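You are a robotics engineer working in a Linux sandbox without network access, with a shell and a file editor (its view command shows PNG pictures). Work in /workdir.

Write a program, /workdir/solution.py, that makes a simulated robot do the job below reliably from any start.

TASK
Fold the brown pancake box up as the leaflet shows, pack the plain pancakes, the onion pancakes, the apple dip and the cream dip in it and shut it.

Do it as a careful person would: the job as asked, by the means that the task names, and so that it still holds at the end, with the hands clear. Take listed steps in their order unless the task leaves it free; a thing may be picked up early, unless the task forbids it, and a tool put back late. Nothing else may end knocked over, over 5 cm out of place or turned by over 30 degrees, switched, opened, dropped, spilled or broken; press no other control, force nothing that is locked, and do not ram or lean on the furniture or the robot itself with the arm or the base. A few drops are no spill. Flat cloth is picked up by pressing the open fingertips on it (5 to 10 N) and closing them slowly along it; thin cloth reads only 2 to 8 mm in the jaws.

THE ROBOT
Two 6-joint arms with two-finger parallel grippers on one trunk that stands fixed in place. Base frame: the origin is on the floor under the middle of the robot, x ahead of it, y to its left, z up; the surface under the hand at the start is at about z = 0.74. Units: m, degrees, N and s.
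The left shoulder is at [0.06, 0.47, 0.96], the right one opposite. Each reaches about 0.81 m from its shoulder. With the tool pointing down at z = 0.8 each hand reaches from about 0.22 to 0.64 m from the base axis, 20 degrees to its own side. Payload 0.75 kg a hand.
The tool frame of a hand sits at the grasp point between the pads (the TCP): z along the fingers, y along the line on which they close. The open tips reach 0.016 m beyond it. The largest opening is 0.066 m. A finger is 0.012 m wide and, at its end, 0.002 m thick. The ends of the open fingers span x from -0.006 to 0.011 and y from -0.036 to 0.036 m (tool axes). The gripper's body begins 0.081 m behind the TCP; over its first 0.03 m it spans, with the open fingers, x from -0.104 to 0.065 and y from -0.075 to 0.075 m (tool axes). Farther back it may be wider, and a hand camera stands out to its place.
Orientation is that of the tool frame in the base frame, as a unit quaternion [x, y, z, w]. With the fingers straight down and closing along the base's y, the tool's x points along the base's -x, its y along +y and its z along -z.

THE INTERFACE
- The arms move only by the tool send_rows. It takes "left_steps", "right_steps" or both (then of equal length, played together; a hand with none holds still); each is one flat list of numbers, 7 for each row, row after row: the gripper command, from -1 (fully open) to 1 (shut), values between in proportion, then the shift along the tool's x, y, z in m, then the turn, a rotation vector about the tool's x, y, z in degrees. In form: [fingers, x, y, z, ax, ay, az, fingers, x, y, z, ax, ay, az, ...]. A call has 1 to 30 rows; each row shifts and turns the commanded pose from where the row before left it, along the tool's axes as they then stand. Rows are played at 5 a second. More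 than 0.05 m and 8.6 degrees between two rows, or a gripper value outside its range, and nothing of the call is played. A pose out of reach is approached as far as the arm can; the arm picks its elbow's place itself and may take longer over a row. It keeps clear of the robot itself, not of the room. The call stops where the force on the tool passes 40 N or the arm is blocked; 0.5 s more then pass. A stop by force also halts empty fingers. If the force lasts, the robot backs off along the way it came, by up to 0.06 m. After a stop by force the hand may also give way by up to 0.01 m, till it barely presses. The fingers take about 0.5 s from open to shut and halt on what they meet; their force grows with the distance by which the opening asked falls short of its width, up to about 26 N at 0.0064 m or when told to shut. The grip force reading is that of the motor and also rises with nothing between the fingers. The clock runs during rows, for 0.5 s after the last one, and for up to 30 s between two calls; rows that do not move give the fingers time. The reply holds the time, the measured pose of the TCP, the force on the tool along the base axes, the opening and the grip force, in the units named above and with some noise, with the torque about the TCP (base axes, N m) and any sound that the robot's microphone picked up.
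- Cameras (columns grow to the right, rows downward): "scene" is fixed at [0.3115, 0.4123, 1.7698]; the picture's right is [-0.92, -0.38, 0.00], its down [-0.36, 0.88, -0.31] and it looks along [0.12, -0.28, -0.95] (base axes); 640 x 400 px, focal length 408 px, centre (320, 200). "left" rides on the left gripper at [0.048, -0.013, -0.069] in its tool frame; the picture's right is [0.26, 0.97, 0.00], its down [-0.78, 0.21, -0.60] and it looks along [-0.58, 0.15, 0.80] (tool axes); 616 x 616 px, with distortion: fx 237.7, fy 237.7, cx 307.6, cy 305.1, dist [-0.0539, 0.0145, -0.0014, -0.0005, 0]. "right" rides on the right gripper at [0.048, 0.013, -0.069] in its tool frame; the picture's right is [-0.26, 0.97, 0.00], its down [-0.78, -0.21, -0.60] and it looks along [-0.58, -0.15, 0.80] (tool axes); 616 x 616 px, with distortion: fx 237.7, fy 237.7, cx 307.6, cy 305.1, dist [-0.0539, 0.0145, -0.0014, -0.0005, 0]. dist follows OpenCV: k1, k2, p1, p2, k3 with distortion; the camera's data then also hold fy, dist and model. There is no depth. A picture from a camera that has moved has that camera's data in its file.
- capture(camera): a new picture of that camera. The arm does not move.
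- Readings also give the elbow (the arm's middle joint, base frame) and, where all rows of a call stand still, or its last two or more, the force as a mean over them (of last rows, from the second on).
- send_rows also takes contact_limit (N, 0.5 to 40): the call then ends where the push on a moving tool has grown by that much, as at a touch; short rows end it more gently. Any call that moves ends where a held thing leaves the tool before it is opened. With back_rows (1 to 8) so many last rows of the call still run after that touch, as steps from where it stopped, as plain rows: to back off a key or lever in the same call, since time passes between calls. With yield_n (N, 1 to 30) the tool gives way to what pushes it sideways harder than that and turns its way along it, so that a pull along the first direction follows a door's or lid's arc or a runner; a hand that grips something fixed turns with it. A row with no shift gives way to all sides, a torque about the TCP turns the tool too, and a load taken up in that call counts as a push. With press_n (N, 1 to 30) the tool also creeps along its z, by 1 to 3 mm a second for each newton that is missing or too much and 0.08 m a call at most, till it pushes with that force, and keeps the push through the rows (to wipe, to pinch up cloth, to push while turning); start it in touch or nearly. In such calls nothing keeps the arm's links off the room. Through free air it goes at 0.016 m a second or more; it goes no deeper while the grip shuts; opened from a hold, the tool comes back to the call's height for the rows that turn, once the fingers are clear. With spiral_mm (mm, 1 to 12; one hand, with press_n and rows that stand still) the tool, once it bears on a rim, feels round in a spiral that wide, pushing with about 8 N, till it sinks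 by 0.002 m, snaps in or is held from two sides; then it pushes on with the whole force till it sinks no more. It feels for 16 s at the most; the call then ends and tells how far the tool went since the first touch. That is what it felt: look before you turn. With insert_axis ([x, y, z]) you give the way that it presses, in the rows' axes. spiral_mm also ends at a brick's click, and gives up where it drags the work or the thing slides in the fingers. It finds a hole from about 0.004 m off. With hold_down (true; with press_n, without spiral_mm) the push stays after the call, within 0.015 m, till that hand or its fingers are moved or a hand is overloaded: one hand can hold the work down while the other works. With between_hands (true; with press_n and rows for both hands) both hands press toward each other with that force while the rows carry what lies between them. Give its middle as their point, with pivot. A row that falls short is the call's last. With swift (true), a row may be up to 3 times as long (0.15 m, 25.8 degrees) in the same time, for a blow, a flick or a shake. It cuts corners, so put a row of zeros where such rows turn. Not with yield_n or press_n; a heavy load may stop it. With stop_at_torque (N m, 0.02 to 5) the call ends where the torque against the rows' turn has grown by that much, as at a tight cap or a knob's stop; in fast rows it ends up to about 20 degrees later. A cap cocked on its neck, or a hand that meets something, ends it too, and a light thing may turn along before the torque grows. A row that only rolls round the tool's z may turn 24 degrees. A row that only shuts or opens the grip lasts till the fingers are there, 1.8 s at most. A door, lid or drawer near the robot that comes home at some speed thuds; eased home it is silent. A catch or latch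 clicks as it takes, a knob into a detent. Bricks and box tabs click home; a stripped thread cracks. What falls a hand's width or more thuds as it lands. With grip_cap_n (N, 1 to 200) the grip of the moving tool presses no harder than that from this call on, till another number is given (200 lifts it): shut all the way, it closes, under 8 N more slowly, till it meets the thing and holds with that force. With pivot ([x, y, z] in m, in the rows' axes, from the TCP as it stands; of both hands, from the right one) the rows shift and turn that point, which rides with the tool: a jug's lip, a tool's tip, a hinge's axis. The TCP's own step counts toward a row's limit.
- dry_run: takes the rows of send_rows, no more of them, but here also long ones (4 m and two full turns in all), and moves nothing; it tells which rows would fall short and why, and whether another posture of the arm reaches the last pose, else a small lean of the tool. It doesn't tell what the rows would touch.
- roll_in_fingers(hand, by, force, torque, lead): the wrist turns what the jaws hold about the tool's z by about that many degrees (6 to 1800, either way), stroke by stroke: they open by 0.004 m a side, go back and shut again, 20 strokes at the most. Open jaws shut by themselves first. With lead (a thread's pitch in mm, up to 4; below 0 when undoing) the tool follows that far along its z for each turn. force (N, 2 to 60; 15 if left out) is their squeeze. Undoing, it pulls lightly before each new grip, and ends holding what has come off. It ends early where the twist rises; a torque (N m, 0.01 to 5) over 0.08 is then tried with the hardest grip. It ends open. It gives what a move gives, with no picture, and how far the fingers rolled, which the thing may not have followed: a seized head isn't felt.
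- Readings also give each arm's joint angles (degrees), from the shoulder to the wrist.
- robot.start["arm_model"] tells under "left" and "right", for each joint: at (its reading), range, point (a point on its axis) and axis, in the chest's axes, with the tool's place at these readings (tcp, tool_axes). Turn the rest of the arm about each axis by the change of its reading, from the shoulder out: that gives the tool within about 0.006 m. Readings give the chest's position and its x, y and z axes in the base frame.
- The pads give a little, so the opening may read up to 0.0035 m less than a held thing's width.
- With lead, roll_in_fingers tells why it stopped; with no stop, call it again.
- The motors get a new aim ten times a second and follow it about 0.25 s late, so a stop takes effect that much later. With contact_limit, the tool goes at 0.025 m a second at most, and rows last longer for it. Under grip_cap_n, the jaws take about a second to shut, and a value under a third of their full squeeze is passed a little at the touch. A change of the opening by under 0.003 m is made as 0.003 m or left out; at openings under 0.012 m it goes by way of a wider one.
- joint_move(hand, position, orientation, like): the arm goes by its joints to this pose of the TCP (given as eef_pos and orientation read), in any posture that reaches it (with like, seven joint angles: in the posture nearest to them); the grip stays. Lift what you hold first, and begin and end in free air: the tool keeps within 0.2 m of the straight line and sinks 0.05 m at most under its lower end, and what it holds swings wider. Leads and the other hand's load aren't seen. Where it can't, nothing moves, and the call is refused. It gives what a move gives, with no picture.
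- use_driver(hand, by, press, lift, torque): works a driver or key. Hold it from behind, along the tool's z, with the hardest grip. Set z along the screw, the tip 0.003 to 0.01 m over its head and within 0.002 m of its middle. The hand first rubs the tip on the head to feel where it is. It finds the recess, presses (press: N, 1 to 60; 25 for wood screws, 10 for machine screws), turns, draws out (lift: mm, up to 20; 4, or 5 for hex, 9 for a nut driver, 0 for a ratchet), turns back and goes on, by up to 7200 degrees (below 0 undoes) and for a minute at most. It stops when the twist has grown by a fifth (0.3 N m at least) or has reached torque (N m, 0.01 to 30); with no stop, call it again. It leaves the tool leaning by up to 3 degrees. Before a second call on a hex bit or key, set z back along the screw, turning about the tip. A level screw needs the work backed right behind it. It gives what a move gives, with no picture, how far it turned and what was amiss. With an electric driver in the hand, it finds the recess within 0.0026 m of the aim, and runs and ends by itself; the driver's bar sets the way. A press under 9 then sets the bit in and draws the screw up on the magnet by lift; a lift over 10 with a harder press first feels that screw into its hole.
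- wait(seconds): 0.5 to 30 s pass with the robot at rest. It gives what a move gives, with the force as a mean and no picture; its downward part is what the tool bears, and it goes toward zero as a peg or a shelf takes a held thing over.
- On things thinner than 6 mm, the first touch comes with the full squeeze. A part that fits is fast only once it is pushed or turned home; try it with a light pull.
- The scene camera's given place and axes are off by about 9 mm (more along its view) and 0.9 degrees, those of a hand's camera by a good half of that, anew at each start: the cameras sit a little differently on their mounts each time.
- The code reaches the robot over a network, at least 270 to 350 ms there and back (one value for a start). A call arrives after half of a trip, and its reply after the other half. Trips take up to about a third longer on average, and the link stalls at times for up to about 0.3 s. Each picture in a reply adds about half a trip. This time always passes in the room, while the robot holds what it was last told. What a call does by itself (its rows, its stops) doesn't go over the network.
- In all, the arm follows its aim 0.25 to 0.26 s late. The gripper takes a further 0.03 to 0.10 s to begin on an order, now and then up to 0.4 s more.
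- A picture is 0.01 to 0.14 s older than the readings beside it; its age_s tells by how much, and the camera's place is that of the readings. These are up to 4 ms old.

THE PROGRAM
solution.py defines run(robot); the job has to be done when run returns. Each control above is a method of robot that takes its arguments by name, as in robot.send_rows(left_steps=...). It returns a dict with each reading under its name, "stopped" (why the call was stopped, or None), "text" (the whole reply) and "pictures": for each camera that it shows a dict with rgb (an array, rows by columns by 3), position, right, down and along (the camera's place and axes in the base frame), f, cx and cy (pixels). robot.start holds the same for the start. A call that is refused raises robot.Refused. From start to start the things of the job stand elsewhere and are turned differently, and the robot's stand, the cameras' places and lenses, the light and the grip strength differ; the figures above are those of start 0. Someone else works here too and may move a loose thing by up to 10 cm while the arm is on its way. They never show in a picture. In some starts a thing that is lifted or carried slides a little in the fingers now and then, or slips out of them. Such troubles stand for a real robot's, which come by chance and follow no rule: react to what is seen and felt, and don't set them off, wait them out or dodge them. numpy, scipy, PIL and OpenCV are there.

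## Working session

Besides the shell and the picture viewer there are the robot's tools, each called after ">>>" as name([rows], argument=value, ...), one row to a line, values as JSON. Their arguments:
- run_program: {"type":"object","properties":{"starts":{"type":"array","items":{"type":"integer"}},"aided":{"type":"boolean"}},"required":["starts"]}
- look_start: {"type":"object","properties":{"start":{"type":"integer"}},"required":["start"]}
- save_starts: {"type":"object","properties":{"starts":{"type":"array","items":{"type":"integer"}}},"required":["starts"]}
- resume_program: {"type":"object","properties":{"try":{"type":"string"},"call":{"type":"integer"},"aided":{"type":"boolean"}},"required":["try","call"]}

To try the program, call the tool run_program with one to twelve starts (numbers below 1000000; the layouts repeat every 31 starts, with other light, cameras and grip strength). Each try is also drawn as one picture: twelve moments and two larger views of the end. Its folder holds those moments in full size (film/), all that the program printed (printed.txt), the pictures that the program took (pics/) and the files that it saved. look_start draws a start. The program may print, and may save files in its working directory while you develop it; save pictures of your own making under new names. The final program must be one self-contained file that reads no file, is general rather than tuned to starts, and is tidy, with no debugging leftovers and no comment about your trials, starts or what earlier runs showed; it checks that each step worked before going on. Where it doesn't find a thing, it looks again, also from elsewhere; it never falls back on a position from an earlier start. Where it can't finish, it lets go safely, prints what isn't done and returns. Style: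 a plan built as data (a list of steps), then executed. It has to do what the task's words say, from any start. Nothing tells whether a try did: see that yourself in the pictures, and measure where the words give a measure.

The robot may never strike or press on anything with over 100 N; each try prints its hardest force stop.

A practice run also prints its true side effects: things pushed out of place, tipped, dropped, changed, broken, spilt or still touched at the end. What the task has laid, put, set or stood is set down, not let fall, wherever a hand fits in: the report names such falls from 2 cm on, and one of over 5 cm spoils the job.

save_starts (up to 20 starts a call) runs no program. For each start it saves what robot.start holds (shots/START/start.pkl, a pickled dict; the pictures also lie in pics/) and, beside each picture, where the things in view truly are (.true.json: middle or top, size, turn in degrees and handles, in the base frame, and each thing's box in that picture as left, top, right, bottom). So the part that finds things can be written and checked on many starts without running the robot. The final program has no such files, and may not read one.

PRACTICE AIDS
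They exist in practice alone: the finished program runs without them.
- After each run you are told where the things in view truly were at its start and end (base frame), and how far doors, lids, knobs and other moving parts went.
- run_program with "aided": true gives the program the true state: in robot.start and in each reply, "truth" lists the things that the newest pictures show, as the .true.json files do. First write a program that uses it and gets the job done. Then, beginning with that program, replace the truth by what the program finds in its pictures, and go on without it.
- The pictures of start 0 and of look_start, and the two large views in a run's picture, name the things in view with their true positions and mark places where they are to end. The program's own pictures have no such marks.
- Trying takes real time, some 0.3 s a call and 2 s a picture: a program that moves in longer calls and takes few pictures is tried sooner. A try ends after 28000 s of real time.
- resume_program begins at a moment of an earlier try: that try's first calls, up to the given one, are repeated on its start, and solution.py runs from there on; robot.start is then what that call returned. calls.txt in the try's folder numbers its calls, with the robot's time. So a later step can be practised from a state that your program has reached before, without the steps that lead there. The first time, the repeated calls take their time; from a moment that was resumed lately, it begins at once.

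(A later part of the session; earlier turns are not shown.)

```bash
cd /workdir; cat src/a_base.py src/b_arm.py src/c_box.py
```

```text
import copy
import re
from functools import cached_property

import cv2
import numpy as np
from scipy.ndimage import map_coordinates
from scipy.optimize import least_squares
from scipy.spatial.transform import Rotation

MM = 0.001
TABLE = 0.740
UP = np.array([0.0, 0.0, 1.0])
HANDS = ("left", "right")


class Trouble(Exception):
    """A step could not be done."""


def require(condition, complaint):
    if not condition:
        raise Trouble(complaint)


# ---------------------------------------------------------------- geometry

def unit(v):
    v = np.asarray(v, float)
    return v / np.linalg.norm(v)


def cos(degrees):
    return np.cos(np.radians(degrees))


def sin(degrees):
    return np.sin(np.radians(degrees))


def turn(axis, degrees):
    x, y, z = unit(axis)
    k = np.array([[0, -z, y], [z, 0, -x], [-y, x, 0]])
    return np.eye(3) + sin(degrees) * k + (1 - cos(degrees)) * k @ k


def rotvec(R):
    return Rotation.from_matrix(R).as_rotvec(degrees=True)


def from_rotvec(v):
    return Rotation.from_rotvec(v, degrees=True).as_matrix()


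def orthonormal(M):
    u, _, v = np.linalg.svd(M)
    return u @ v


def frame(z, y):
    """Tool axes with the fingers along z, closing as nearly as possible along y."""
    z = unit(z)
    y = unit(np.asarray(y, float) - z * np.dot(y, z))
    return np.column_stack([np.cross(y, z), y, z])


def heading(azimuth, dip=0.0):
    return np.array([cos(azimuth) * cos(dip), sin(azimuth) * cos(dip), -sin(dip)])


def pointing(azimuth, dip, roll=0.0, lean=0.0):
    """Tool axes for fingers pointing this way. Unrolled, they close in the upright plane, the +y finger on top;
    lean swings them about the line on which they close."""
    return frame(heading(azimuth, dip), heading(azimuth, dip - 90)) @ turn([0, 1, 0], lean) @ turn(UP, roll)


def sweep(first, last, step):
    """Values from first to last, both included, no more than step apart."""
    return np.linspace(first, last, int(np.ceil(abs(last - first) / step)) + 1)


def ramp(x, xs, ys):
    return float(np.interp(x, xs, ys))


# ---------------------------------------------------------------- the arms

MOVING_JOINTS = [0, 1, 3, 4, 5, 6]
JOINT_GIVE = np.array([0.7, 0.21, 0.15, 1.0, 0.35, 0.8])  # degrees per N m
FULL_GAP = 66.0
TIP = np.array([2.5, 0.0, 16.0]) * MM
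PALM = np.array([0.0, 0.0, -50.0]) * MM


def fingertip(side, gap):
    """The end of the +y (1) or -y (-1) finger's pad, in tool axes."""
    return TIP + [0, side * gap / 2 * MM, 0]


class Pose:
    """A wanted state of a hand: its point 'at' (tool axes) lies at 'place'; gap in mm, push in N.
    Mirrored axes give the mirror image of a pose, in which the fingers change places."""

    def __init__(self, place, axes, gap, at=TIP, push=(0, 0, 0)):
        swap = np.array([1, np.sign(np.linalg.det(axes)), 1])
        self.place, self.axes, self.gap = np.array(place, float), axes * swap, gap
        self.at, self.push = at * swap, np.array(push, float)

    @property
    def tcp(self):
        return self.place - self.axes @ self.at

    def but(self, shift=0.0, **changes):
        values = {**vars(self), **changes}
        values["place"] = values["place"] + shift
        return Pose(**values)

    def swung(self, centre, R):
        return self.but(place=centre + R @ (self.place - centre), axes=R @ self.axes)

    def backed(self, mm):
        return self.but(shift=-self.axes[:, 2] * mm * MM, push=(0, 0, 0))

    def toward(self, other, step, degrees=6.0):
        """Poses on the straight way to another, this one left out."""
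        start = self.tcp + self.axes @ other.at
        swing = rotvec(other.axes @ self.axes.T)
        n = max(1, int(np.ceil(max(np.linalg.norm(other.place - start) / (step * MM), np.linalg.norm(swing) / degrees,
                                   np.linalg.norm(other.push - self.push) / 5) - 1e-6)))
        return [Pose(start + (other.place - start) * k, from_rotvec(swing * k) @ self.axes,
                     self.gap + (other.gap - self.gap) * k, other.at, self.push + (other.push - self.push) * k)
                for k in np.arange(1, n + 1) / n]


class Chain:
    """Kinematics of one arm."""

    def __init__(self, model, chest):
        self.at = np.array(model["at"])[MOVING_JOINTS]
        self.points = np.array(model["point"])[MOVING_JOINTS] + chest
        self.axes = np.array([unit(a) for a in np.array(model["axis"])[MOVING_JOINTS]])
        self.limits = np.array(model["range"])[MOVING_JOINTS]
        self.tcp = np.array(model["tcp"]) + chest
        self.tool = orthonormal(np.array(model["tool_axes"]).T)

    def corrected(self, offsets, shift):
        """The same arm with its joints truly so many degrees beyond their readings and its foot shifted."""
        other = copy.copy(self)
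        other.at, other.points, other.tcp = self.at - offsets, self.points + shift, self.tcp + shift
        return other

    def links(self, q):
        """The TCP's place and axes, and each joint's place and axis."""
        R, t = np.eye(3), np.zeros(3)
        points, axes = np.zeros((6, 3)), np.zeros((6, 3))
        for i in range(6):
            points[i], axes[i] = R @ self.points[i] + t, R @ self.axes[i]
            R = R @ turn(self.axes[i], q[i] - self.at[i])
            t = points[i] - R @ self.points[i]
        return R @ self.tcp + t, R @ self.tool, points, axes

    def pose(self, q):
        return self.links(q)[:2]

    def solve(self, p, R, q):
        """Joint angles for a pose, starting from q, and by how much they miss it."""
        q = np.array(q, float)
        for _ in range(40):
            here, axes_now, points, axes = self.links(q)
            miss = np.r_[p - here, 0.2 * np.radians(rotvec(R @ axes_now.T))]
            if np.linalg.norm(miss) < 1e-5:
                break
            J = np.hstack([np.cross(axes, here - points), 0.2 * axes]).T
            step = np.degrees(np.linalg.solve(J.T @ J + 1e-6 * np.eye(6), J.T @ miss))
            q = np.clip(q + step * min(1, 20 / np.abs(step).max()), *self.limits.T)
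        return q, np.linalg.norm(miss)

    def placed(self, q, at, place):
        """These joint angles, with shoulder and elbow changed so that a point of the hand comes to a place."""
        q = np.array(q, float)
        for _ in range(30):
            p, R, points, axes = self.links(q)
            J = np.cross(axes[:3], p + R @ at - points[:3]).T
            step = np.degrees(np.linalg.solve(J.T @ J + 1e-5 * np.eye(3), J.T @ (place - p - R @ at)))
            if np.abs(step).max() < 0.02:
                break
            q[:3] = np.clip(q[:3] + step * min(1, 25 / np.abs(step).max()), *self.limits[:3].T)
        return q

    def posture(self, p, R):
        """Joint angles for a pose with the wrist bent down, and by how much they miss it."""
        wrist = self.tool.T @ (self.points[4] - self.tcp)
        q = self.placed([0, 10, 90, 0, 0, 0], wrist, p + R @ wrist)
        _, flat, _, axes = self.links(q)
        basis = orthonormal(np.column_stack([axes[3], axes[4], np.cross(axes[3], axes[4])]))
        a, b, c = Rotation.from_matrix(basis.T @ R @ flat.T @ basis).as_euler("XYX", degrees=True)
        q[3:] = (np.array([a, b, c * np.sign(axes[5] @ axes[3])]) + 180) % 360 - 180
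        return self.solve(p, R, np.clip(q, *self.limits.T))

    def give(self, q, force):
        """By how much the joints' aims have to lead for the fingertips to push with this force."""
        p, R, points, axes = self.links(q)
        return (np.cross(p + R @ TIP - points, force) * axes).sum(1) * JOINT_GIVE

    def play(self, q):
        """Where each joint's aim has to lie for it to stand at q: middle and half width of its friction band."""
        p, R, points, axes = self.links(q)
        load = np.zeros(6)
        masses = [(6, p + R @ [-0.01, 0, -0.11], 0.9), (4, points[3], 0.7), (2, (points[1] + 2 * points[2]) / 3, 0.8)]
        for n, place, kg in masses:
            load[:n] += (np.cross(place - points[:n], -9.81 * kg * UP) * axes[:n]).sum(1)
        sag = np.array([0, -0.166, 0.109, 0, 0.024, 0]) + np.array([0, -0.119, -0.152, -0.436, -0.182, 0]) * load
        band = np.array([0.147, 0.141, 0.28, 0.14, 0.19, 0.13]) + np.array([0, 0.075, 0, 0, 0, 0]) * np.abs(load)
        return sag, band


class Arm:
    """One arm: moves through wanted true poses, allowing for joint offsets, sag and friction."""

    def __init__(self, robot, name):
        self.robot, self.name = robot, name
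        self.partner, self.unsure, self.clicks = None, False, 0
        self.told = self.chain = Chain(robot.start["arm_model"][name], np.array(robot.start["chest position"]))
        self.read(robot.start)
        self.settle(FULL_GAP)
        (p, R), (place, axes) = self.read_pose, camera_pose(robot.start["pictures"][name])
        self.told_mount = self.mount = (R.T @ (place - p), R.T @ axes)

    def read(self, reply):
        n = self.name
        self.read_pose = (np.array(reply[n + "_eef_pos"]), Rotation.from_quat(reply[n + "_orientation"]).as_matrix())
        self.q = self.told.solve(*self.read_pose, np.array(reply[n + "_joint angles"])[MOVING_JOINTS])[0]
        self.force = np.array(reply[n + "_force"])
        self.opening = reply[n + "_opening"] / MM

    def settle(self, gap, aim=None):
        """Take the arm's present place as its goal."""
        self.aim = aim or self.read_pose
        self.q_goal, self.drift, self.lead = self.q.copy(), np.zeros(6), np.zeros(6)
        self.goal = Pose(*self.pose, gap, at=np.zeros(3))

    @property
    def pose(self):
        return self.chain.pose(self.q)

    def point(self, at=TIP):
        p, R = self.pose
        return p + R @ at

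    @property
    def miss(self):
        """From the goal to where the hand has got to."""
        return self.point(self.goal.at) - self.goal.place

    def look(self):
        picture = self.robot.capture(camera=self.name)["pictures"][self.name]
        place, axes = camera_pose(picture)
        R = axes @ self.told_mount[1].T
        view = View(picture, self.told.solve(place - R @ self.told_mount[0], R, self.q)[0])
        return view.carried(self.chain, self.mount)

    def reached(self, pose, solution):
        if solution[1] > 0.002:
            raise Trouble(f"the {self.name} arm does not reach {np.round(pose.place, 3)}")
        return solution[0]

    def joints(self, pose, near):
        return self.reached(pose, self.chain.solve(pose.tcp, pose.axes, near))

    def row(self, pose, q):
        lead = self.told.give(q, pose.push)
        self.drift = np.clip(self.drift + (q + lead - self.q_goal - self.lead) / 0.12, -1, 1)
        sag, band = self.told.play(q)
        p, R = self.told.pose(q + lead + sag + band * self.drift)
        old_p, old_R = self.aim
        self.aim, self.q_goal, self.lead, self.goal = (p, R), q, lead, pose
        return [np.clip(1 - 2 * pose.gap / FULL_GAP, -1, 1), *(old_R.T @ (p - old_p)), *rotvec(old_R.T @ R)]

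    def play(self, track, **options):
        """Play pairs of a pose and its joint angles, a row each. What leaves the fingers does not end the move."""
        while track:
            steps = [float(x) for pose, q in track[:30] for x in self.row(pose, q)]
            reply = self.robot.send_rows(**{self.name + "_steps": steps}, **options)
            self.read(reply)
            self.clicks += sum(line.count("click") for line in reply["text"].splitlines() if line.startswith("heard"))
            why = reply["stopped"] or ("out of reach" in reply["text"] and "out of reach")
            if not why:
                self.partner.read(reply)
                track = track[30:]
                continue
            row = re.search(r"row (\d+)", why)
            (pose, q), *later = track[min(int(row[1]) if row else 30, len(track)) - 1:]
            self.halted(pose.gap)
            if reply["stopped"]:
                self.partner.resume()
            if "left the tool" not in why:
                raise Trouble(f"the {self.name} arm was held up: {why}")
            track = [(part, self.joints(part, q)) for part in self.goal.toward(pose, 10)] + later

    def halted(self, gap):
        """A stop has put the aim where the hand then stood; it has sagged from there since."""
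        self.settle(gap, self.told.pose(self.q + self.told.play(self.q)[0]))
        self.unsure = True

    def resume(self):
        """The other hand's stop has put this one's aim where it stands: press again if it did."""
        self.aim, self.drift = self.read_pose, np.zeros(6)
        if self.goal.push.any():
            self.play([(self.goal, self.q_goal)] * 2)

    def move(self, *poses, step=20.0, rest=0, **options):
        """Go through poses on straight lines, by step mm a row at most."""
        track = [(self.goal, self.q_goal)]
        for key in poses:
            for pose in track[-1][0].toward(key, step):
                last, q = track[-1]
                parts = np.abs(self.joints(pose, q) - q).max() / 12
                for part in last.toward(pose, step, 6.0 / parts) if parts > 1 else [pose]:
                    track.append((part, self.joints(part, track[-1][1])))
        self.play(track[1:] + track[-1:] * rest, **options)

    def travel(self, *poses, rest=0):
        """Go through poses in free air: the hand on straight lines, the wrist joint by joint."""
        if self.unsure or np.linalg.norm(self.miss) > 0.008:
            self.anchor(self.goal, self.q_goal)
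        track = [(self.goal, self.q_goal)]
        for key in poses:
            start, end = track[-1][1], self.reached(key, self.chain.posture(key.tcp, key.axes))
            first, last = (p + R @ PALM for p, R in map(self.chain.pose, (start, end)))
            way = [self.chain.placed(start + (end - start) * k, PALM, first + (last - first) * k) for k in np.linspace(0, 1, 17)]
            places, turns = zip(*map(self.chain.pose, way))
            rows = np.cumsum([0] + [max(np.linalg.norm(places[i + 1] - places[i]) / 0.04, np.abs(way[i + 1] - way[i]).max() / 14,
                                        np.linalg.norm(rotvec(turns[i + 1] @ turns[i].T)) / 7, 1e-3) for i in range(16)])
            for row in sweep(0, rows[-1], 1)[1:-1]:
                q = np.array([np.interp(row, rows, angles) for angles in np.transpose(way)])
                track.append((Pose(*self.chain.pose(q), key.gap, np.zeros(3)), q))
            track.append((key, end))
        self.play(track[1:] + track[-1:] * rest)

    def grip(self, gap, rows=3, cap=200):
        self.play([(self.goal.but(gap=gap), self.q_goal)] * rows, grip_cap_n=cap)

    def anchor(self, pose, q=None):
        """Go to a pose by the robot's own joint move, after which its aim is known exactly."""
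        q = self.reached(pose, self.chain.posture(pose.tcp, pose.axes)) if q is None else q
        p, R = self.told.pose(q)
        self.read(self.robot.joint_move(hand=self.name, position=list(p), like=list(np.insert(q, 2, 0)),
                                        orientation=list(Rotation.from_matrix(R).as_quat())))
        self.settle(self.goal.gap, (p, R))
        self.unsure = False


# ---------------------------------------------------------------- the box

# Box axes: x along the long side, y toward the lid, z up; mm, from the middle of the floor, on the table.
CARD = 3.0
WALL_CREASE, EAR_CREASE, SIDE_CREASE, RIM_CREASE, INNER_CREASE = 69.0, 100.0, 103.3, 166.3, 173.2
LID_CREASE, WING_CREASE, TUCK_CREASE = 131.7, 92.5, 266.3
WALL_EDGE, EAR_EDGE, INNER_EDGE, WING_EDGE, TUCK_EDGE = 131.0, 165.2, 235.0, 146.8, 324.0
SIDES = {"left": -1, "right": 1}


def both_sides(half):
    return half + [(-x, y) for x, y in reversed(half)]


def blank_panels():
    """Each panel's parent, the way from its crease to its far edge, its crease's distance and its flat outline."""
    panels = {
        "floor": (None, None, 0, both_sides([(SIDE_CREASE, -69), (SIDE_CREASE, 69)])),
        "front wall": ("floor", (0, -1), WALL_CREASE,
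                       both_sides([(2, -121), (8, -124.5), (11, -131), (100, -131), (100, -69)])),
        "back wall": ("floor", (0, 1), WALL_CREASE, both_sides([(100, 69), (100, LID_CREASE)])),
        "lid": ("back wall", (0, 1), LID_CREASE, both_sides([(92.5, LID_CREASE), (92.5, TUCK_CREASE)])),
        "tuck": ("lid", (0, 1), TUCK_CREASE,
                 both_sides([(88.3, TUCK_CREASE), (88.3, 304), (83.5, 315.5), (75, 322), (65, TUCK_EDGE)])),
    }
    ear = [(100, 71), (162, 71), (165.2, 75), (165.2, 114), (140.5, 126.6), (100, 129.7)]
    inner = [(173.2, 66), (235, 63), (235, 50), (237.7, 47), (237.7, 25), (235, 22)]
    wing = [(92.5, 133), (99, 134.8), (111, 141), (122, 150.5), (134, 167), (146.8, 190), (146.8, 241.3), (92.5, 260.5)]
    for side, s in SIDES.items():
        for name, parent, crease, outline in [
            ("front ear", "front wall", EAR_CREASE, [(x, -y) for x, y in ear]),
            ("back ear", "back wall", EAR_CREASE, ear),
            ("outer", "floor", SIDE_CREASE, [(103.3, -69), (166.3, -69), (166.3, 69), (103.3, 69)]),
            ("rim", side + " outer", RIM_CREASE, [(166.3, -66), (173.2, -66), (173.2, 66), (166.3, 66)]),
            ("inner", side + " rim", INNER_CREASE, inner + [(x, -y) for x, y in reversed(inner)]),
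            ("wing", "lid", WING_CREASE, wing),
        ]:
            panels[f"{side} {name}"] = (parent, (s, 0), crease, [(s * x, y) for x, y in outline])
    return panels


PANELS = blank_panels()


class Box:
    """Where the box stands and how far each panel is folded. With mirror -1 its right end is called the left one."""

    def __init__(self, x, y, yaw, folds=None, mirror=1):
        self.x, self.y, self.yaw, self.mirror = x, y, yaw, mirror
        self.folds = dict(folds or dict.fromkeys(PANELS, 0.0))

    def but(self, folds=(), **changes):
        return Box(**{**vars(self), **changes, "folds": {**self.folds, **dict(folds)}})

    def mirrored(self):
        other = {"left": "right", "right": "left"}
        folds = {" ".join(other.get(word, word) for word in name.split()): fold for name, fold in self.folds.items()}
        return self.but(folds, mirror=-self.mirror)

    @property
    def loose_walls(self):
        """The long walls that have been raised, so long as no end wall holds them."""
        held = any(self.folds[side + " outer"] > 80 for side in SIDES)
        return [wall for wall in ("front wall", "back wall") if self.folds[wall] > 10 and not held]

    @property
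    def axes(self):
        return turn(UP, self.yaw) * [self.mirror, 1, 1]

    def at(self, x, y, z=0.0):
        return np.array([self.x, self.y, TABLE]) + self.axes @ [x, y, z] * MM

    def shifted(self, x, y):
        return self.but(x=self.at(x, y)[0], y=self.at(x, y)[1])

    def local(self, point):
        return (np.asarray(point) - self.at(0, 0)) @ self.axes / MM

    def pointing(self, *angles, **more):
        return self.axes @ pointing(*angles, **more)

    def placing(self, name):
        """The turn and shift that take a panel's flat coordinates, in m, to the base frame."""
        parent, outward, crease, _ = PANELS[name]
        if parent is None:
            return self.axes, self.at(0, 0)
        R, t = self.placing(parent)
        hinge = np.array([*np.multiply(outward, crease), CARD / 2]) * MM
        fold = turn(np.cross([*outward, 0], UP), self.folds[name])
        return R @ fold, t + R @ (hinge - fold @ hinge)

    def on(self, name, x, y, z=CARD / 2):
        R, t = self.placing(name)
        return R @ [x, y, z] * MM + t

    def carry(self, name, pose):
        """A pose given in a panel's flat coordinates, as it lies with the panel folded."""
        R, t = self.placing(name)
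        return pose.but(place=R @ pose.place + t, axes=R @ pose.axes)

    def toward(self, other, step=8.0, degrees=4.0):
        """States on the way to another, this one left out."""
        angles = [other.yaw - self.yaw] + [other.folds[name] - self.folds[name] for name in PANELS]
        n = max(1, int(np.ceil(max(np.hypot(other.x - self.x, other.y - self.y) / (step * MM),
                                   np.abs(angles).max() / degrees))))
        return [Box(self.x + (other.x - self.x) * k, self.y + (other.y - self.y) * k, self.yaw + angles[0] * k,
                    {name: self.folds[name] + angle * k for name, angle in zip(PANELS, angles[1:])}, self.mirror)
                for k in np.arange(1, n + 1) / n]

    def outline(self, name, z=CARD / 2):
        R, t = self.placing(name)
        flat = np.array(PANELS[name][3], float)
        return np.c_[flat, np.full(len(flat), z)] * MM @ R.T + t
```

```bash
cd /workdir; cat src/d_see.py src/d_tubs.py src/e_job.py
```

```text
# ---------------------------------------------------------------- seeing

def camera_pose(picture):
    axes = orthonormal(np.column_stack([picture["right"], picture["down"], picture["along"]]))
    return np.array(picture["position"], float), axes


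class View:
    """A picture with its camera; q holds the joint angles of the arm that carries it."""

    def __init__(self, picture, q=None):
        self.q = q
        self.place, self.axes = camera_pose(picture)
        self.focal = np.array([picture["f"], picture.get("fy", picture["f"])])
        self.centre = np.array([picture["cx"], picture["cy"]])
        self.lens = np.array(picture.get("dist", np.zeros(5)), float)
        self.rgb = cv2.GaussianBlur(picture["rgb"].astype(np.float32), (0, 0), 0.7)
        self.light = self.rgb.mean(2)
        self.redness = (self.rgb[..., 0] - self.rgb[..., 1]) / (3 * self.light + 10)

    def carried(self, chain, mount):
        p, R = chain.pose(self.q)
        self.place, self.axes = p + R @ mount[0], R @ mount[1]
        return self

    @cached_property
    def kinds(self):
        """1 where the picture shows brown card, -1 where it shows the green table, else 0."""
        pixels = self.project(np.stack(np.meshgrid(sweep(0.26, 0.6, 0.01), sweep(-0.25, 0.65, 0.01), TABLE), -1))
        red, light = self.sample(self.redness, pixels, 0), self.sample(self.light, pixels, 0)
        dark = 0.4 * np.percentile(light[light > 0], 80)
        red = self.redness - np.percentile(red[light > 1.5 * dark], 10)
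        return (self.light > dark) * np.select([red < 0.06, red < 0.23], [-1.0, 1.0])

    def kind_at(self, points):
        return self.sample(self.kinds, self.project(points), 0)

    def above(self, box):
        """This camera, turned to a box and with a lens wide enough to show all of it."""
        other = copy.copy(self)
        other.axes, other.focal = frame(box.at(0, 60) - self.place, self.axes[:, 1]), self.focal / 2.5
        return other

    def project(self, points):
        local = (np.asarray(points) - self.place) @ self.axes
        x, y = np.moveaxis(local[..., :2] / np.maximum(local[..., 2:], 1e-3), -1, 0)
        k1, k2, p1, p2, k3 = self.lens
        r2 = np.minimum(x * x + y * y, 4.0)
        radial = 1 + r2 * (k1 + r2 * (k2 + r2 * k3))
        u, v = x * radial + 2 * p1 * x * y + p2 * (r2 + 2 * x * x), y * radial + p1 * (r2 + 2 * y * y) + 2 * p2 * x * y
        return np.clip(np.stack([u, v], -1) * self.focal + self.centre, -1e5, 1e5)

    def sample(self, image, pixels, outside=np.nan):
        return map_coordinates(image, [pixels[..., 1], pixels[..., 0]], order=1, cval=outside)


def edge_samples(name, spacing=5.0):
    """Points along a panel's outline, with the outward normal at each (flat coordinates, mm)."""
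    corners = np.array(PANELS[name][3], float)
    following = np.roll(corners, -1, 0)
    sense = np.sign((corners[:, 0] * following[:, 1] - corners[:, 1] * following[:, 0]).sum())
    points, normals = [], []
    for a, b in zip(corners, following):
        n = int(np.linalg.norm(b - a) / spacing)
        for k in range(n):
            points.append([*(a + (b - a) * (k + 0.5) / n), CARD / 2])
            normals.append([*(sense * unit(b - a)[::-1] * [1, -1]), 0])
    return np.array(points), np.array(normals)


SAMPLES = {name: edge_samples(name) for name in PANELS}


def silhouette(view, box):
    """The box's outline as it should show: panel names, flat points (m), pixels and outward directions."""
    covered = np.zeros(view.light.shape, np.uint8)
    found = []
    for name, (points, normals) in SAMPLES.items():
        R, t = box.placing(name)
        world = points * MM @ R.T + t
        ahead = (world - view.place) @ view.axes[:, 2] > 0.02
        if not ahead.any():
            continue
        points, normals, world = points[ahead], normals[ahead], world[ahead]
        pixels = view.project(world)
        cv2.fillPoly(covered, [np.round(pixels).astype(np.int32)], 1)
        along = view.project(world + np.cross(UP, normals) * MM @ R.T) - pixels
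        out = along[:, ::-1] * [1, -1] / (np.linalg.norm(along, axis=1, keepdims=True) + 1e-9)
        out *= np.sign(((view.project(world + normals * MM @ R.T) - pixels) * out).sum(1))[:, None]
        face = np.sign(((view.project(world + R[:, 2] * MM) - pixels) * out).sum(1))
        flat = (points + np.outer(face, UP) * CARD / 2) * MM
        found.append((np.full(len(flat), name), flat, view.project(flat @ R.T + t), out))
    names, flat, pixels, out = (np.concatenate(part) for part in zip(*found))
    free = np.all([view.sample(covered, pixels + out * d, 1) == 0 for d in (2.5, 6)], 0)
    return names[free], flat[free], pixels[free], out[free]


class Edges:
    """Where brown card gives way to the green table, near the outline that a box should have."""

    def __init__(self, view, box, reach):
        names, flat, pixels, out = silhouette(view, box)
        offsets = np.arange(-reach - 4, reach + 4.1, 0.5)
        lines = pixels[:, None] + out[:, None] * offsets[:, None]
        red, light = view.sample(view.redness, lines), view.sample(view.light, lines, 0)
        inner, outer = (red[:, :-16] + red[:, 3:-13]) / 2, (red[:, 13:-3] + red[:, 16:]) / 2
        before, after, middle = red[:, 8:-8], red[:, 9:-7], (inner + outer) / 2
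        lit = np.minimum(light[:, :-16], light[:, 16:]) > 45
        step = lit & (inner - outer > 0.06) & (inner - outer < 0.19) & (before > middle) & (after <= middle)
        distance = np.where(step, offsets[8:-8] + 0.5 * (before - middle) / np.where(step, before - after, 1), np.inf)
        nearest = distance[np.arange(len(distance)), np.abs(distance).argmin(1)] if len(distance) else np.zeros(0)
        hit = np.isfinite(nearest)
        self.view, self.expected = view, names
        self.names, self.flat, self.out = names[hit], flat[hit], out[hit]
        self.pixels = pixels[hit] + self.out * nearest[hit, None]
        self.groups = {name: self.names == name for name in set(self.names)}

    def misfit(self, box):
        world = np.zeros_like(self.flat)
        for name, group in self.groups.items():
            R, t = box.placing(name)
            world[group] = self.flat[group] @ R.T + t
        return ((self.view.project(world) - self.pixels) * self.out).sum(1)


def fit_outline(views, model, spread, reaches):
    """Fit values, each about as large as its spread, for which model(values) gives the box that the views show."""
    spread = np.array(spread, float)
    x = np.zeros(len(spread))
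    for reach in reaches:
        box = model(x * spread)
        edges = [Edges(view, box, reach) for view in views]
        width = max(reach / 6, 0.7)

        def residuals(x):
            box = model(x * spread)
            r = np.concatenate([e.misfit(box) for e in edges]) / width
            return np.r_[0.5 * np.sign(r) * np.sqrt(np.log1p(r * r)), x]

        result = least_squares(residuals, x, method="lm", max_nfev=12 * (len(x) + 1), xtol=1e-3, ftol=1e-4)
        x = result.x
    box = model(x * spread)
    good = np.concatenate([e.names[np.abs(e.misfit(box)) < 1.5] for e in edges])
    doubt = np.sqrt(np.diag(np.linalg.inv(result.jac.T @ result.jac))) * spread
    return x * spread, doubt, good


def border(view, box, width):
    """Places that lie so many mm inside and outside of the box's outline, as a camera sees it."""
    names, flat, _, out = silhouette(view, box)
    for name in set(names):
        R, t = box.placing(name)
        flat[names == name] = flat[names == name] @ R.T + t
    across = out @ view.axes[:, :2].T * width * MM
    return flat - across, flat + across


def clash(views, box):
    """The share of the box's outline inside which the pictures show the table instead."""
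    inside = np.concatenate([view.kind_at(border(view, box, 4)[0]) for view in views])
    return (inside < -0.5).sum() / max((np.abs(inside) > 0.5).sum(), 1)


def likeliest_fold(views, box, panel):
    """The fold of a panel that suits the pictures best; where they tell little, the one that it is taken to have."""
    def score(fold):
        total = -0.1 * abs(fold - box.folds[panel])
        for view in views:
            inside, outside = map(view.kind_at, border(view, box.but({panel: fold}), 4))
            total += ((inside > 0.5) & (outside < -0.5)).sum() - (inside < -0.5).sum()
        return total

    return max([box.folds[panel], *range(0, 106, 3)], key=score)


def search(view, box, reach, swing):
    """The place, within reach mm and swing degrees of a box's, at which its outline suits a picture best."""
    for step, degrees in [(16, 6), (5, 2)]:
        inside, outside = (points[::3] - box.at(0, 0) for points in border(view.above(box), box, step * 0.6))
        offsets = sweep(-reach, reach, step) * MM
        places = box.at(0, 0) + np.stack(np.meshgrid(offsets, offsets, 0), -1).reshape(-1, 1, 3)
        best = (-np.inf, box)
        for angle in sweep(-swing, swing, degrees):
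            within, without = (view.kind_at(places + points @ turn(UP, angle).T) for points in (inside, outside))
            score = (within - without).mean(1)
            if score.max() > best[0]:
                x, y, _ = places[score.argmax(), 0]
                best = (score.max(), box.but(x=x, y=y, yaw=box.yaw + angle))
        box, reach, swing = best[1], 20, 8
    return box, best[0] / 2


def fit_box(views, box, panels):
    """The box, moved and with these panels turned to suit the pictures, and at how many points it does."""
    def model(x):
        return box.but({panel: box.folds[panel] + angle for panel, angle in zip(panels, x[3:])},
                       x=box.x + x[0] * MM, y=box.y + x[1] * MM, yaw=box.yaw + x[2])

    x, doubt, good = fit_outline(views, model, [8, 8, 4] + [8] * len(panels), (30, 20, 12, 6, 3))
    print("  fit", x[:3].round(1), doubt[:3].round(1), len(good), "clash %.2f" % clash(views, model(x)), *[f"{p} {model(x).folds[p]:.0f}+-{d:.0f}" for p, d in zip(panels, doubt[3:])])  # dev
    return model(x), len(good)


def calibrate(arm, views, box):
    """Fit the arm's joint offsets, its height and its camera's mount, and the flat blank's place, to pictures."""
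    def model(x):
        arm.chain = arm.told.corrected(x[:6], UP * x[6] * MM)
        arm.mount = (arm.told_mount[0] + x[7:10] * MM, from_rotvec(x[10:13]) @ arm.told_mount[1])
        for view in views:
            view.carried(arm.chain, arm.mount)
        return box.but(x=box.x + x[13] * MM, y=box.y + x[14] * MM, yaw=box.yaw + x[15])

    spread = [0.7, 0.7, 0.7, 3, 3, 3, 4, 4, 4, 4, 0.5, 0.5, 0.5, 20, 20, 4]
    x, doubt, good = fit_outline(views, model, spread, (40, 30, 20, 12, 6, 3, 3))
    print('calib', x, len(good))  # dev
    return model(x), len(good)




TUB_RADIUS, LABEL_RADIUS, TUB_HEIGHT = 27.8, 20.3, 26.5
RAYS = np.array([heading(azimuth)[:2] for azimuth in range(0, 360, 10)])
# How much bluer than its white label each thing's edge is, as a logarithm.
TINTS = {"plain pancakes": 0.03, "onion pancakes": -0.37, "apple dip": -0.9, "cream dip": 0.85}


def level_picture(view, middle, half):
    """The logarithm of the colours on a level square round a point, a cell for each mm."""
    offsets = np.arange(-half, half + 1) * MM
    grid = middle + np.dstack([*np.meshgrid(offsets, offsets, indexing="ij"), np.zeros((len(offsets),) * 2)])
    pixels = view.project(grid).astype(np.float32)
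    return np.log(cv2.remap(view.rgb, pixels[..., 0], pixels[..., 1], cv2.INTER_LINEAR) + 8)


def on_rings(picture, cell, radii):
    """A picture's colours on circles round a cell."""
    cells = (cell + RAYS[:, None] * np.asarray(radii)[:, None]).astype(np.float32)
    return cv2.remap(picture, cells[..., 1], cells[..., 0], cv2.INTER_LINEAR).reshape(-1, 3)


def roundness(picture, radius):
    """For each cell, how plainly an edge runs round it at this distance, from 0 to 1."""
    rows, columns = np.gradient(cv2.GaussianBlur(picture, (0, 0), 1.0), axis=(0, 1))
    score = 0
    for ray in RAYS:
        across = np.linalg.norm(rows * ray[0] + columns * ray[1], axis=2)
        along = np.linalg.norm(rows * ray[1] - columns * ray[0], axis=2)
        edge = np.maximum(across - along, 0) / (across + 0.05)
        score += cv2.warpAffine(edge, np.c_[np.eye(2), -radius * ray[::-1]], edge.shape)
    return score / len(RAYS)


def find_tubs(view, near, half):
    """The foot of each tub that stands within half mm of a point and as high as it, by name."""
    picture = level_picture(view, near + UP * TUB_HEIGHT * MM, half + 32)
    rim = roundness(picture, TUB_RADIUS)
    score = rim + 0.5 * roundness(picture, LABEL_RADIUS)
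    peaks = np.argwhere((score == cv2.dilate(score, np.ones((41, 41), np.uint8))) & (score > 0.5) & (rim > 0.38))
    found = {}
    for cell in sorted(peaks, key=lambda cell: score[tuple(cell)]):
        label = np.percentile(on_rings(picture, cell, [9, 12, 15]), 70, axis=0)
        red, _, blue = np.median(on_rings(picture, cell, [24]), 0) - label
        if label.mean() > 4.5 and abs(label[0] - label[1]) < 0.35:
            name = min(TINTS, key=lambda name: abs(TINTS[name] - blue + red))
            found[name] = near + np.r_[cell - half - 32, 0] * MM
    return found


# ---------------------------------------------------------------- finding the box

REST = {"left": Pose([0.30, 0.56, 0.96], pointing(0, 90, -90), FULL_GAP),
        "right": Pose([0.33, -0.25, 0.99], pointing(0, 90, -90), FULL_GAP)}

# Where each hand looks at the flat blank from: shift (m), height (m), azimuth, dip and roll.
LOOKS = {"left": [(-0.06, 0.0, 0.20, 0, 90, -90), (0.02, -0.10, 0.15, 70, 90, -90), (0.03, 0.0, 0.13, 30, 55, 90),
                  (0.10, 0.08, 0.17, -150, 90, -90), (0.02, 0.14, 0.15, -80, 90, -90), (0.0, 0.05, 0.12, -90, 50, 180),
                  (0.03, 0.0, 0.13, -80, 55, 90), (0.0, 0.04, 0.13, 150, 70, 90)],
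         "right": [(0.0, -0.02, 0.20, 90, 90, -90), (0.05, -0.05, 0.16, 135, 90, -90), (0.0, 0.06, 0.22, 20, 55, 135),
                   (-0.04, -0.02, 0.15, 50, 90, -90), (0.05, 0.08, 0.12, 100, 40, 0), (0.0, 0.10, 0.15, 90, 40, 90)]}


class Job:
    def __init__(self, robot):
        self.robot = robot
        self.left, self.right = Arm(robot, "left"), Arm(robot, "right")
        self.left.partner, self.right.partner = self.right, self.left
        self.box = Box(0.38, 0.25, -90)
        self.tubs = {}

    @property
    def worker(self):
        """The arm at what is called the box's left end; the other one holds the box."""
        return self.left if self.box.axes[1, 0] < 0 else self.right

    def scene(self):
        return View(self.robot.capture(camera="scene")["pictures"]["scene"])

    def survey(self, arm, centre):
        """Look at the blank from all sides, to learn the arm's errors and the blank's place as this arm finds it."""
        poses = [Pose([centre[0] + x, centre[1] + y, TABLE + height], pointing(*angles), FULL_GAP)
                 for x, y, height, *angles in LOOKS[arm.name]]
        arm.anchor(poses[0])
        views = []
        for pose in poses:
            arm.travel(pose, rest=2)
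            views.append(arm.look())
        box, matches = calibrate(arm, views, search(views[0], self.box, 130, 48)[0])
        arm.settle(FULL_GAP, arm.aim)
        arm.travel(REST[arm.name])
        print(arm.name, "clash", np.array([clash([view], box) for view in views]), "box", box.x, box.y, box.yaw)  # dev
        require(matches > 500 and max(clash([view], box) for view in views) < 0.15, "the flat box does not show clearly")
        return box

    def find_box(self):
        self.box = search(self.scene(), self.box, 220, 180)[0]
        self.box = self.survey(self.left, (np.clip(self.box.x, 0.36, 0.42), np.clip(self.box.y, 0.14, 0.36)))
        seen = self.survey(self.right, (0.36, 0.0))
        twist = self.box.yaw - seen.yaw
        foot = self.right.chain.points[0]
        shift = self.box.at(0, 0) - foot - turn(UP, twist) @ (seen.at(0, 0) - foot)
        print("twist", twist, "shift", shift * 1e3)  # dev
        require(abs(twist) < 3 and np.linalg.norm(shift) < 20 * MM, "the two hands find the box in different places")
        self.right.chain = self.right.chain.corrected(np.eye(6)[0] * twist * self.right.chain.axes[0, 2], shift)
        self.right.settle(FULL_GAP, self.right.aim)

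    def locate(self, views, *panels):
        """Fit where the box stands and how far these panels are folded; tell whether the pictures bear that out."""
        free = list(dict.fromkeys([*panels, *self.box.loose_walls]))
        box, matches = fit_box(views, self.box, free)
        for panel in panels:
            fold = likeliest_fold(views, box, panel)
            if abs(fold - box.folds[panel]) > 12:
                print("scan", panel, fold)  # dev
                box, matches = fit_box(views, box.but({panel: fold}), free)
        if matches < 30 or clash(views, box) > 0.25:
            return False
        self.box = box
        return True

    def view(self, x, y, z, dip):
        """A picture that the left hand takes of the end of the box on its side."""
        box = self.box if self.worker is self.left else self.box.mirrored()
        self.left.travel(Pose(box.at(x, y, z), box.pointing(0, dip, 90), FULL_GAP), rest=1)
        return self.left.look()

    def inspect(self, *panels):
        """Look at the box from its left end. Where it is not there, look for it from high above."""
        for height in (240, 300, None):
            views = [self.view(-150, -10, 140, 65), self.view(-200, -20, 120, 48)]
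            if self.locate(views, *panels):
                say("looked")
                return
            require(height, "the box is not to be found")
            self.box = search(self.view(-190, -20, height, 75), self.box, 130, 36)[0]
```

```bash
cd /workdir; cat src/f_fold.py
```

```text
# ---------------------------------------------------------------- folding

BENCH = Box(0.428, 0.30, -82)  # where the first end of the box is folded
TURNED = Box(0.41, 0.195, 98)  # and where the second
PAD = np.array([2.5, 0.0, 6.0]) * MM

# Ways to hold the box down: place, hand's angles, gap, which edge of the fingertips bears, and force.
HOLDS = {"flap": ((210, -24, CARD), (165, 53, 90), 60, (5, 0), 16),
         "wall": ((86, -11, 63), (178, 35, 90), 0, (5, 0), 20),
         "rim": ((101.5, -15, 66), (178, 45, 0), 0, (0, 2), 24)}


def sprung(angle):
    """Where a crease comes to rest after it has been bent so far."""
    return 0.572 * max(angle - 12.6, 0)


def flat(x, y, z=0.0):
    return np.array([x, y, z]) * MM


def aloft(pose, height=115):
    return pose.but(shift=UP * max(TABLE + height * MM - pose.place[2], 0))


def prying(box, panel, edge, slope, azimuth, dip, gap, depth=13):
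    """The lower finger under a panel: its pad at the panel's edge, or its tip on the face once that is steeper."""
    inset = depth * (slope > dip)
    spot = np.array(edge) - np.multiply(PANELS[panel][1], inset)
    return Pose(box.on(panel, *spot, 0), box.pointing(azimuth, dip), gap, fingertip(-1, gap) - flat(0, 0, depth - inset))


class Folder(Job):
    def steer(self, way, **options):
        """Lead the working hand through pairs of the box's state and the hand's pose."""
        self.worker.move(*[pose for _, pose in way], **options)
        self.box = way[-1][0]

    def lead(self, panel, grasp, *states, lift=0):
        """Take the box through these states by a panel that the left hand holds."""
        way = [(self.box, None)]
        for state in states:
            way += [(box, box.carry(panel, grasp).but(shift=UP * lift * MM)) for box in way[-1][0].toward(state)]
        self.steer(way[1:])

    def approach(self, pose, run_up, ahead=0):
        """Bring the left hand to a pose from above the walls, the last part along its fingers."""
        above = aloft(pose.backed(run_up))
        self.worker.travel(above.but(shift=self.box.axes @ flat(0, -ahead)))
        self.worker.move(above, pose.backed(run_up), pose, step=14)

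    def retreat(self, run_up):
        back = self.worker.goal.backed(run_up)
        self.worker.move(back, aloft(back), step=16)

    def pinch_up(self, panel, edge, azimuth, side, gap, force, angle=52):
        """Raise a flat flap between one fingertip at its edge and one pressed down at its crease."""
        arm, inward, shove = self.left, heading(azimuth), 3
        level = np.degrees((CARD - 0.3) / gap)

        def grasp(depth, height, tilt, push=0):
            axes = turn(np.cross(inward, UP), tilt) @ frame(-UP, inward * side)
            return Pose(flat(*edge, height) + inward * depth * MM, axes, gap, fingertip(-side, gap), -UP * push)

        def pose(*values):
            return self.box.carry("floor", grasp(*values))

        arm.travel(pose(-8, 50, 8), rest=1)
        require(self.locate([arm.look()]), "the box has been moved")
        arm.move(pose(-8, 3, 8), step=10)
        arm.move(pose(-6, 0, 8), pose(shove, 0, 8), pose(shove, 0, level), pose(shove, 0, level, 1.7 * force),
                 step=2.5, rest=1)
        arm.grip(0, rows=5, cap=force)
        self.box = self.box.shifted(*inward[:2] * shove)
        say("pinched")
        shut = grasp(0, 0, level, 1.7 * force).but(gap=0)
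        self.lead(panel, shut, self.box.but({panel: angle}))
        say("raised")
        require(arm.opening > gap - 15, f"the {panel} slipped from the fingers")
        self.lead(panel, shut, self.box.but({panel: sprung(angle) + 4}))
        self.box = self.box.but({panel: sprung(angle)})
        say("eased")
        arm.play([(arm.goal.but(gap=FULL_GAP, push=-UP * 5), arm.q_goal)] * 3, grip_cap_n=200)
        arm.move(arm.goal.backed(20).but(shift=UP * 0.005), arm.goal.backed(20).but(shift=UP * 0.06), step=12)
        say("off")

    def raise_back_wall(self):
        """Take the box by its raised back ear, draw it to the bench and stand the back wall up with it."""
        arm, ear = self.left, "left back ear"
        slant = np.clip(self.box.yaw + 125, 0, 40)

        def grasp(slant, gap=0):
            return Pose(flat(-136, 106, CARD / 2), pointing(-slant, 0), gap, PAD)

        around = self.box.but({ear: 42}).carry(ear, grasp(slant, 44))
        run_up = -unit(around.axes[:, 2] * [1, 1, 0]) * 0.05
        arm.travel(around.but(shift=run_up + UP * 0.06), rest=1)
        require(self.locate([arm.look()]), "the box has been moved")
        self.box = self.box.but({ear: 42})
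        around = self.box.carry(ear, grasp(slant, 44))
        arm.move(around.but(shift=run_up + UP * 0.004), around, step=10)
        say("around")
        arm.grip(0, rows=4)
        say("gripped")
        require(arm.opening > 0.8, f"the {ear} was missed")
        far = max(self.box.outline(name)[:, 0].max() for name in PANELS)
        turned = self.box.but({ear: 42}, y=BENCH.y, yaw=BENCH.yaw)
        turned.x = min(0.40, turned.x + far - turned.outline("tuck")[:, 0].max())
        self.lead(ear, grasp(slant), turned, lift=2)
        if slant < 40:
            arm.grip(12)
            arm.move(turned.carry(ear, grasp(40, 12)))
            arm.grip(0)
        say("turned")
        for wall, angle in [(10, 40), (25, 27), (45, 7), (62, 0)]:
            self.lead(ear, grasp(40), turned.but({"back wall": wall, ear: angle}), lift=4)
            say(f"{wall} {angle}")
        self.lead(ear, grasp(40), self.box.but(x=BENCH.x), lift=4)
        self.hold("flap")
        self.lead(ear, grasp(40), *[self.box.but({"back wall": w, ear: e}) for w, e in [(110, 0), (132, -7), (110, 0), (70, 4)]], lift=2)
        say("eased")
        self.box = self.box.but({"back wall": 56, ear: 5})
        arm.grip(30)
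        back = arm.goal.backed(60)
        arm.move(back, aloft(back.but(shift=self.box.axes @ flat(0, -100))))
        say("released")

    def hold(self, where):
        """Press the right end of the box down with the other hand."""
        arm = self.worker.partner
        place, angles, gap, inset, force = HOLDS[where]
        pose = Pose(self.box.at(*place), self.box.pointing(*angles), gap, TIP - flat(*inset))
        arm.travel(pose.backed(70).but(shift=UP * 0.03))
        arm.move(pose.but(shift=UP * 0.008))
        arm.move(pose, pose.but(push=-UP * force), step=2.5, rest=1)
        say("hold", arm)

    def unhold(self):
        arm = self.worker.partner
        pose = arm.goal.but(push=(0, 0, 0))
        arm.move(pose, pose.but(shift=UP * 0.02), step=7)
        arm.move(pose.backed(70).but(shift=UP * 0.03))

    def stroke(self, panel, pose_at, *folds, step=4):
        """Push a panel through these folds; pose_at gives the hand's pose for each state of the box."""
        boxes = [self.box.but({panel: fold}) for a, b in zip(folds, folds[1:]) for fold in sweep(a, b, step)]
        self.steer([(box, pose_at(box)) for box in boxes])

    def behind_wall(self, wall):
        """Where the fingertip has to be to push a long wall inward, for each state of the box."""
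        def front(box):
            fold = box.folds[wall]
            return prying(box, wall, (55, -WALL_EDGE), fold, 90, ramp(fold, [30, 60, 90, 130], [76, 80, 85, 72]), 44,
                          ramp(fold, [120, 140], [13, 9]))

        def back(box):
            fold = box.folds[wall]
            axes = box.pointing(ramp(fold, [45, 70, 95, 122], [4, -12, -12, -25]), ramp(fold, [95, 122, 134], [25, 55, 68]))
            spot = ramp(fold, [120, 134], [-135, -78]), ramp(fold, [120, 134], [212, 123])
            return Pose(box.on(wall, *spot, ramp(fold, [95, 122], [-9, -3])), axes, 0)

        return {"front wall": front, "back wall": back}[wall]

    def push_wall(self, wall, end):
        """Push a long wall over to an angle and let it come back gently. Far over, its ears bear on the floor and resist."""
        pose_at, start = self.behind_wall(wall), np.clip(self.box.folds[wall] - 10, 14, 70)
        if wall == "front wall":
            self.approach(pose_at(self.box.but({wall: start})).but(shift=self.box.axes @ flat(0, -8)), 0)
        else:
            self.approach(pose_at(self.box.but({wall: start})), 110)
        say("behind")
        self.stroke(wall, pose_at, start, min(end, 142), step=3)
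        if end > 142:
            say("over")
            push = -UP - 0.22 * self.box.axes[:, 1] * PANELS[wall][1][1]
            self.left.move(*[pose_at(self.box.but({wall: fold})).but(push=push * force) for fold, force in [(145, 22), (end, 25)]],
                           step=1, rest=3)
            self.box = self.box.but({f"{side} {wall.split()[0]} ear": -2 * (end - 143) for side in SIDES})
        say("bent")
        self.stroke(wall, pose_at, min(end, 142), min(end, 98))
        self.stroke(wall, pose_at, min(end, 98), 76, step=2)
        say("eased")
        self.box = self.box.but({wall: 87})
        self.retreat(30 if wall == "front wall" else 110)
        if wall == "front wall":
            self.left.move(self.left.goal.but(shift=self.box.axes @ flat(-150, 0)), step=30)

    def crease_wall(self, wall):
        """Bend a long wall over, further each time, till it stays upright."""
        end = 156
        for _ in range(3):
            self.push_wall(wall, end)
            self.inspect(wall, f"left {wall.split()[0]} ear")
            if self.box.folds[wall] > 87:
                return
            end = min(end + (91 - self.box.folds[wall]) / 0.8, 163)

    def stand_walls(self):
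        """Push the long walls upright again where they lean out, or their ears would stand too high."""
        ends = {"front wall": 94, "back wall": 90}
        for _ in range(3):
            leaning = [wall for wall in ends if self.box.folds[wall] < 86.5]
            for wall in leaning:
                self.push_wall(wall, ends[wall])
                ends[wall] += 3
            if leaning:
                self.inspect(*ends)

    def swing_ear(self, end, most=160):
        ear, s = f"left {end} ear", {"front": -1, "back": 1}[end]

        def pose_at(box):
            fold = box.folds[ear]
            if end == "front":
                axes = box.pointing(ramp(fold, [-45, 0, 150], [5, -5, -22]), ramp(fold, [0, 150], [62, 56]),
                                    ramp(fold, [-30, 80], [80, 0]))
            else:
                axes = box.pointing(ramp(fold, [-50, -20, 0, 130, 160], [-2, -10, -10, 10, 20]), ramp(fold, [0, 90], [43, 52]),
                                    lean=ramp(fold, [0, 90], [0, 20]))
            spot = ramp(fold, [-45, 0], [-138, -150]), s * ramp(fold, [-45, -10], [104, 85])
            return Pose(box.on(ear, *spot, -ramp(fold, [0, 50], [12, 4])), axes, 0)

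        start = min(self.box.folds[ear], 0) - 20
        self.approach(pose_at(self.box.but({ear: start})), 70, 80 * (end == 'back'))
        say("behind")
        self.stroke(ear, pose_at, start, most, step=5)
        self.left.grip(0)
        say("swung")
        self.stroke(ear, pose_at, most, 75, step=4)
        say("eased")
        self.box = self.box.but({ear: 91})
        self.retreat(70)

    def square_ear(self, end):
        """Nip an ear for a moment where it has to stand."""
        y, lean = {"front": (-20, 4), "back": (19, 14)}[end]
        pose = Pose(self.box.at(-100.5, y, 30), self.box.pointing(0, 90, 0, lean), 40)
        self.left.travel(pose.backed(60))
        self.left.move(pose, step=12, rest=1)
        self.left.grip(0, rows=4)
        say("nipped")
        nipped = self.left.opening
        self.left.grip(24)
        self.left.move(self.left.goal.backed(60), step=12)
        self.left.move(self.left.goal.but(shift=self.box.axes @ flat(-60, -30, 20)))
        require(nipped > 0.8, f"the {end} ear does not stand in its place")

    def fork(self, x, z, dip, gap=0):
        """The fingers one over the other across the left end of the box, with the upper one's tip at x, z."""
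        mirror = self.box.mirror
        return Pose(self.box.at(x, -20, z), self.box.pointing(0, dip, 90 + 90 * mirror, 10), gap, fingertip(-mirror, gap))

    def raise_side(self):
        """Raise the outer wall, lay the inner wall over it and press the crease between them."""
        arm, fork = self.left, self.fork
        self.approach(fork(-245, 10, 42), 30)
        arm.move(fork(-224, 13, 42), step=6)
        arc = [(angle, ramp(angle, [6, 15, 30], [121, 114, 106])) for angle in sweep(6, 94, 4)]
        arm.move(*[fork(-SIDE_CREASE - r * cos(a), CARD / 2 + r * sin(a), ramp(a, [50, 94], [42, 34])) for a, r in arc])
        say("raised")
        arm.move(fork(-83, 100, 28), fork(-69, 93, 20), fork(-64, 83, 16), fork(-63, 77, 16), step=3, rest=1)
        say("over")
        arm.move(*[fork(x, z, 16).but(push=-UP * force) for x, z, force in [(-62, 75, 8), (-61, 74, 14), (-60, 72, 20)]],
                 step=1, rest=2)
        say("ironed")
        arm.move(fork(-59, 76, 16), fork(-75, 90, 16), fork(-120, 100, 20), step=5)
        say("off")

    def straddle(self, x, z, dip):
        """The fork opened so far that its lower finger lies on the outer wall."""
        gap = (x + 105.3) / sin(dip) if dip < 90 else (x + 105.3) * sin(dip) + (z - 65) * cos(dip)
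        return self.fork(x, z, dip, min(gap, FULL_GAP))

    def roll_side(self):
        """Roll the inner wall down into the box with one finger while the other holds the outer wall up."""
        arm, fork = self.left, self.fork
        arm.move(fork(-150, 115, 28, FULL_GAP), step=10)
        arm.move(fork(-112, 95, 30, FULL_GAP), fork(-87, 96, 35, FULL_GAP), fork(-66, 88, 45, 63), step=6)
        arm.move(*[self.straddle(*p) for p in [(-57, 75, 58), (-53, 60, 74), (-57, 43, 90), (-66, 29, 101)]], step=4)
        say("rolled")
        arm.move(self.straddle(-77, 19, 108), step=4)
        say("low")
        arm.move(self.straddle(-95, 25, 108), step=3)
        say("closed")
        arm.grip(0)
        say("squeezed")
        arm.grip(0, cap=2)
        arm.move(fork(-106.5, 24, 100), fork(-100, 22, 90), fork(-100, 17, 90), step=2, rest=2)
        say("seated")
        arm.grip(40)
        self.retreat(60)
        say("off")

    def press_side(self):
        """Press the wall's rim down so that the tabs click into the floor."""
        arm = self.left
        pose = Pose(self.box.at(-98, -15, 64), self.box.pointing(0, 90, -90), 44)
        arm.travel(pose.backed(50))
        arm.move(pose.backed(6), step=10)
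        clicks = arm.clicks
        arm.move(pose, pose.but(push=-UP * 30), step=2, rest=2)
        say("pressed")
        arm.move(pose, pose.backed(50), step=10)
        arm.move(pose.backed(60).but(shift=self.box.axes @ flat(-120, -40)))
        require(arm.clicks > clicks, "the tabs did not click")
        self.box = self.box.but({"front wall": 89.6, "back wall": 89.6, "left front ear": 90, "left back ear": 90,
                                 "left outer": 90, "left rim": 90, "left inner": 90})

    def carry_box(self, x, y, angle=0):
        """Take the box by its left wall and put it down elsewhere, turned clockwise by an angle."""
        arm = self.left
        grasp = Pose(flat(-100, -20, 36), pointing(0, 90, 90 + 90 * self.box.mirror, 10), 0)
        around = self.box.carry("floor", grasp.but(gap=34))
        arm.travel(around.backed(60))
        arm.move(around, step=12)
        arm.grip(0)
        say("gripped")
        arm.move(arm.goal.but(shift=UP * 0.006))
        self.lead("floor", grasp, self.box.but(x=x, y=y, yaw=self.box.yaw - angle), lift=6)
        say("carried")
        arm.move(self.box.carry("floor", grasp), step=3, rest=1)
        arm.grip(30)
        arm.move(arm.goal.backed(60), step=12)
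        say("down")

    def turn_box(self, onto):
        """Turn the box round so that its other end comes to the left hand."""
        self.unhold()
        self.right.travel(REST["right"])
        self.inspect()
        self.carry_box(onto.x, onto.y, (self.box.yaw - onto.yaw) % 360)
        self.box = self.box.mirrored().but(yaw=onto.yaw)
        self.left.move(self.left.goal.but(shift=self.box.axes @ flat(-60, -60, 60)))
```

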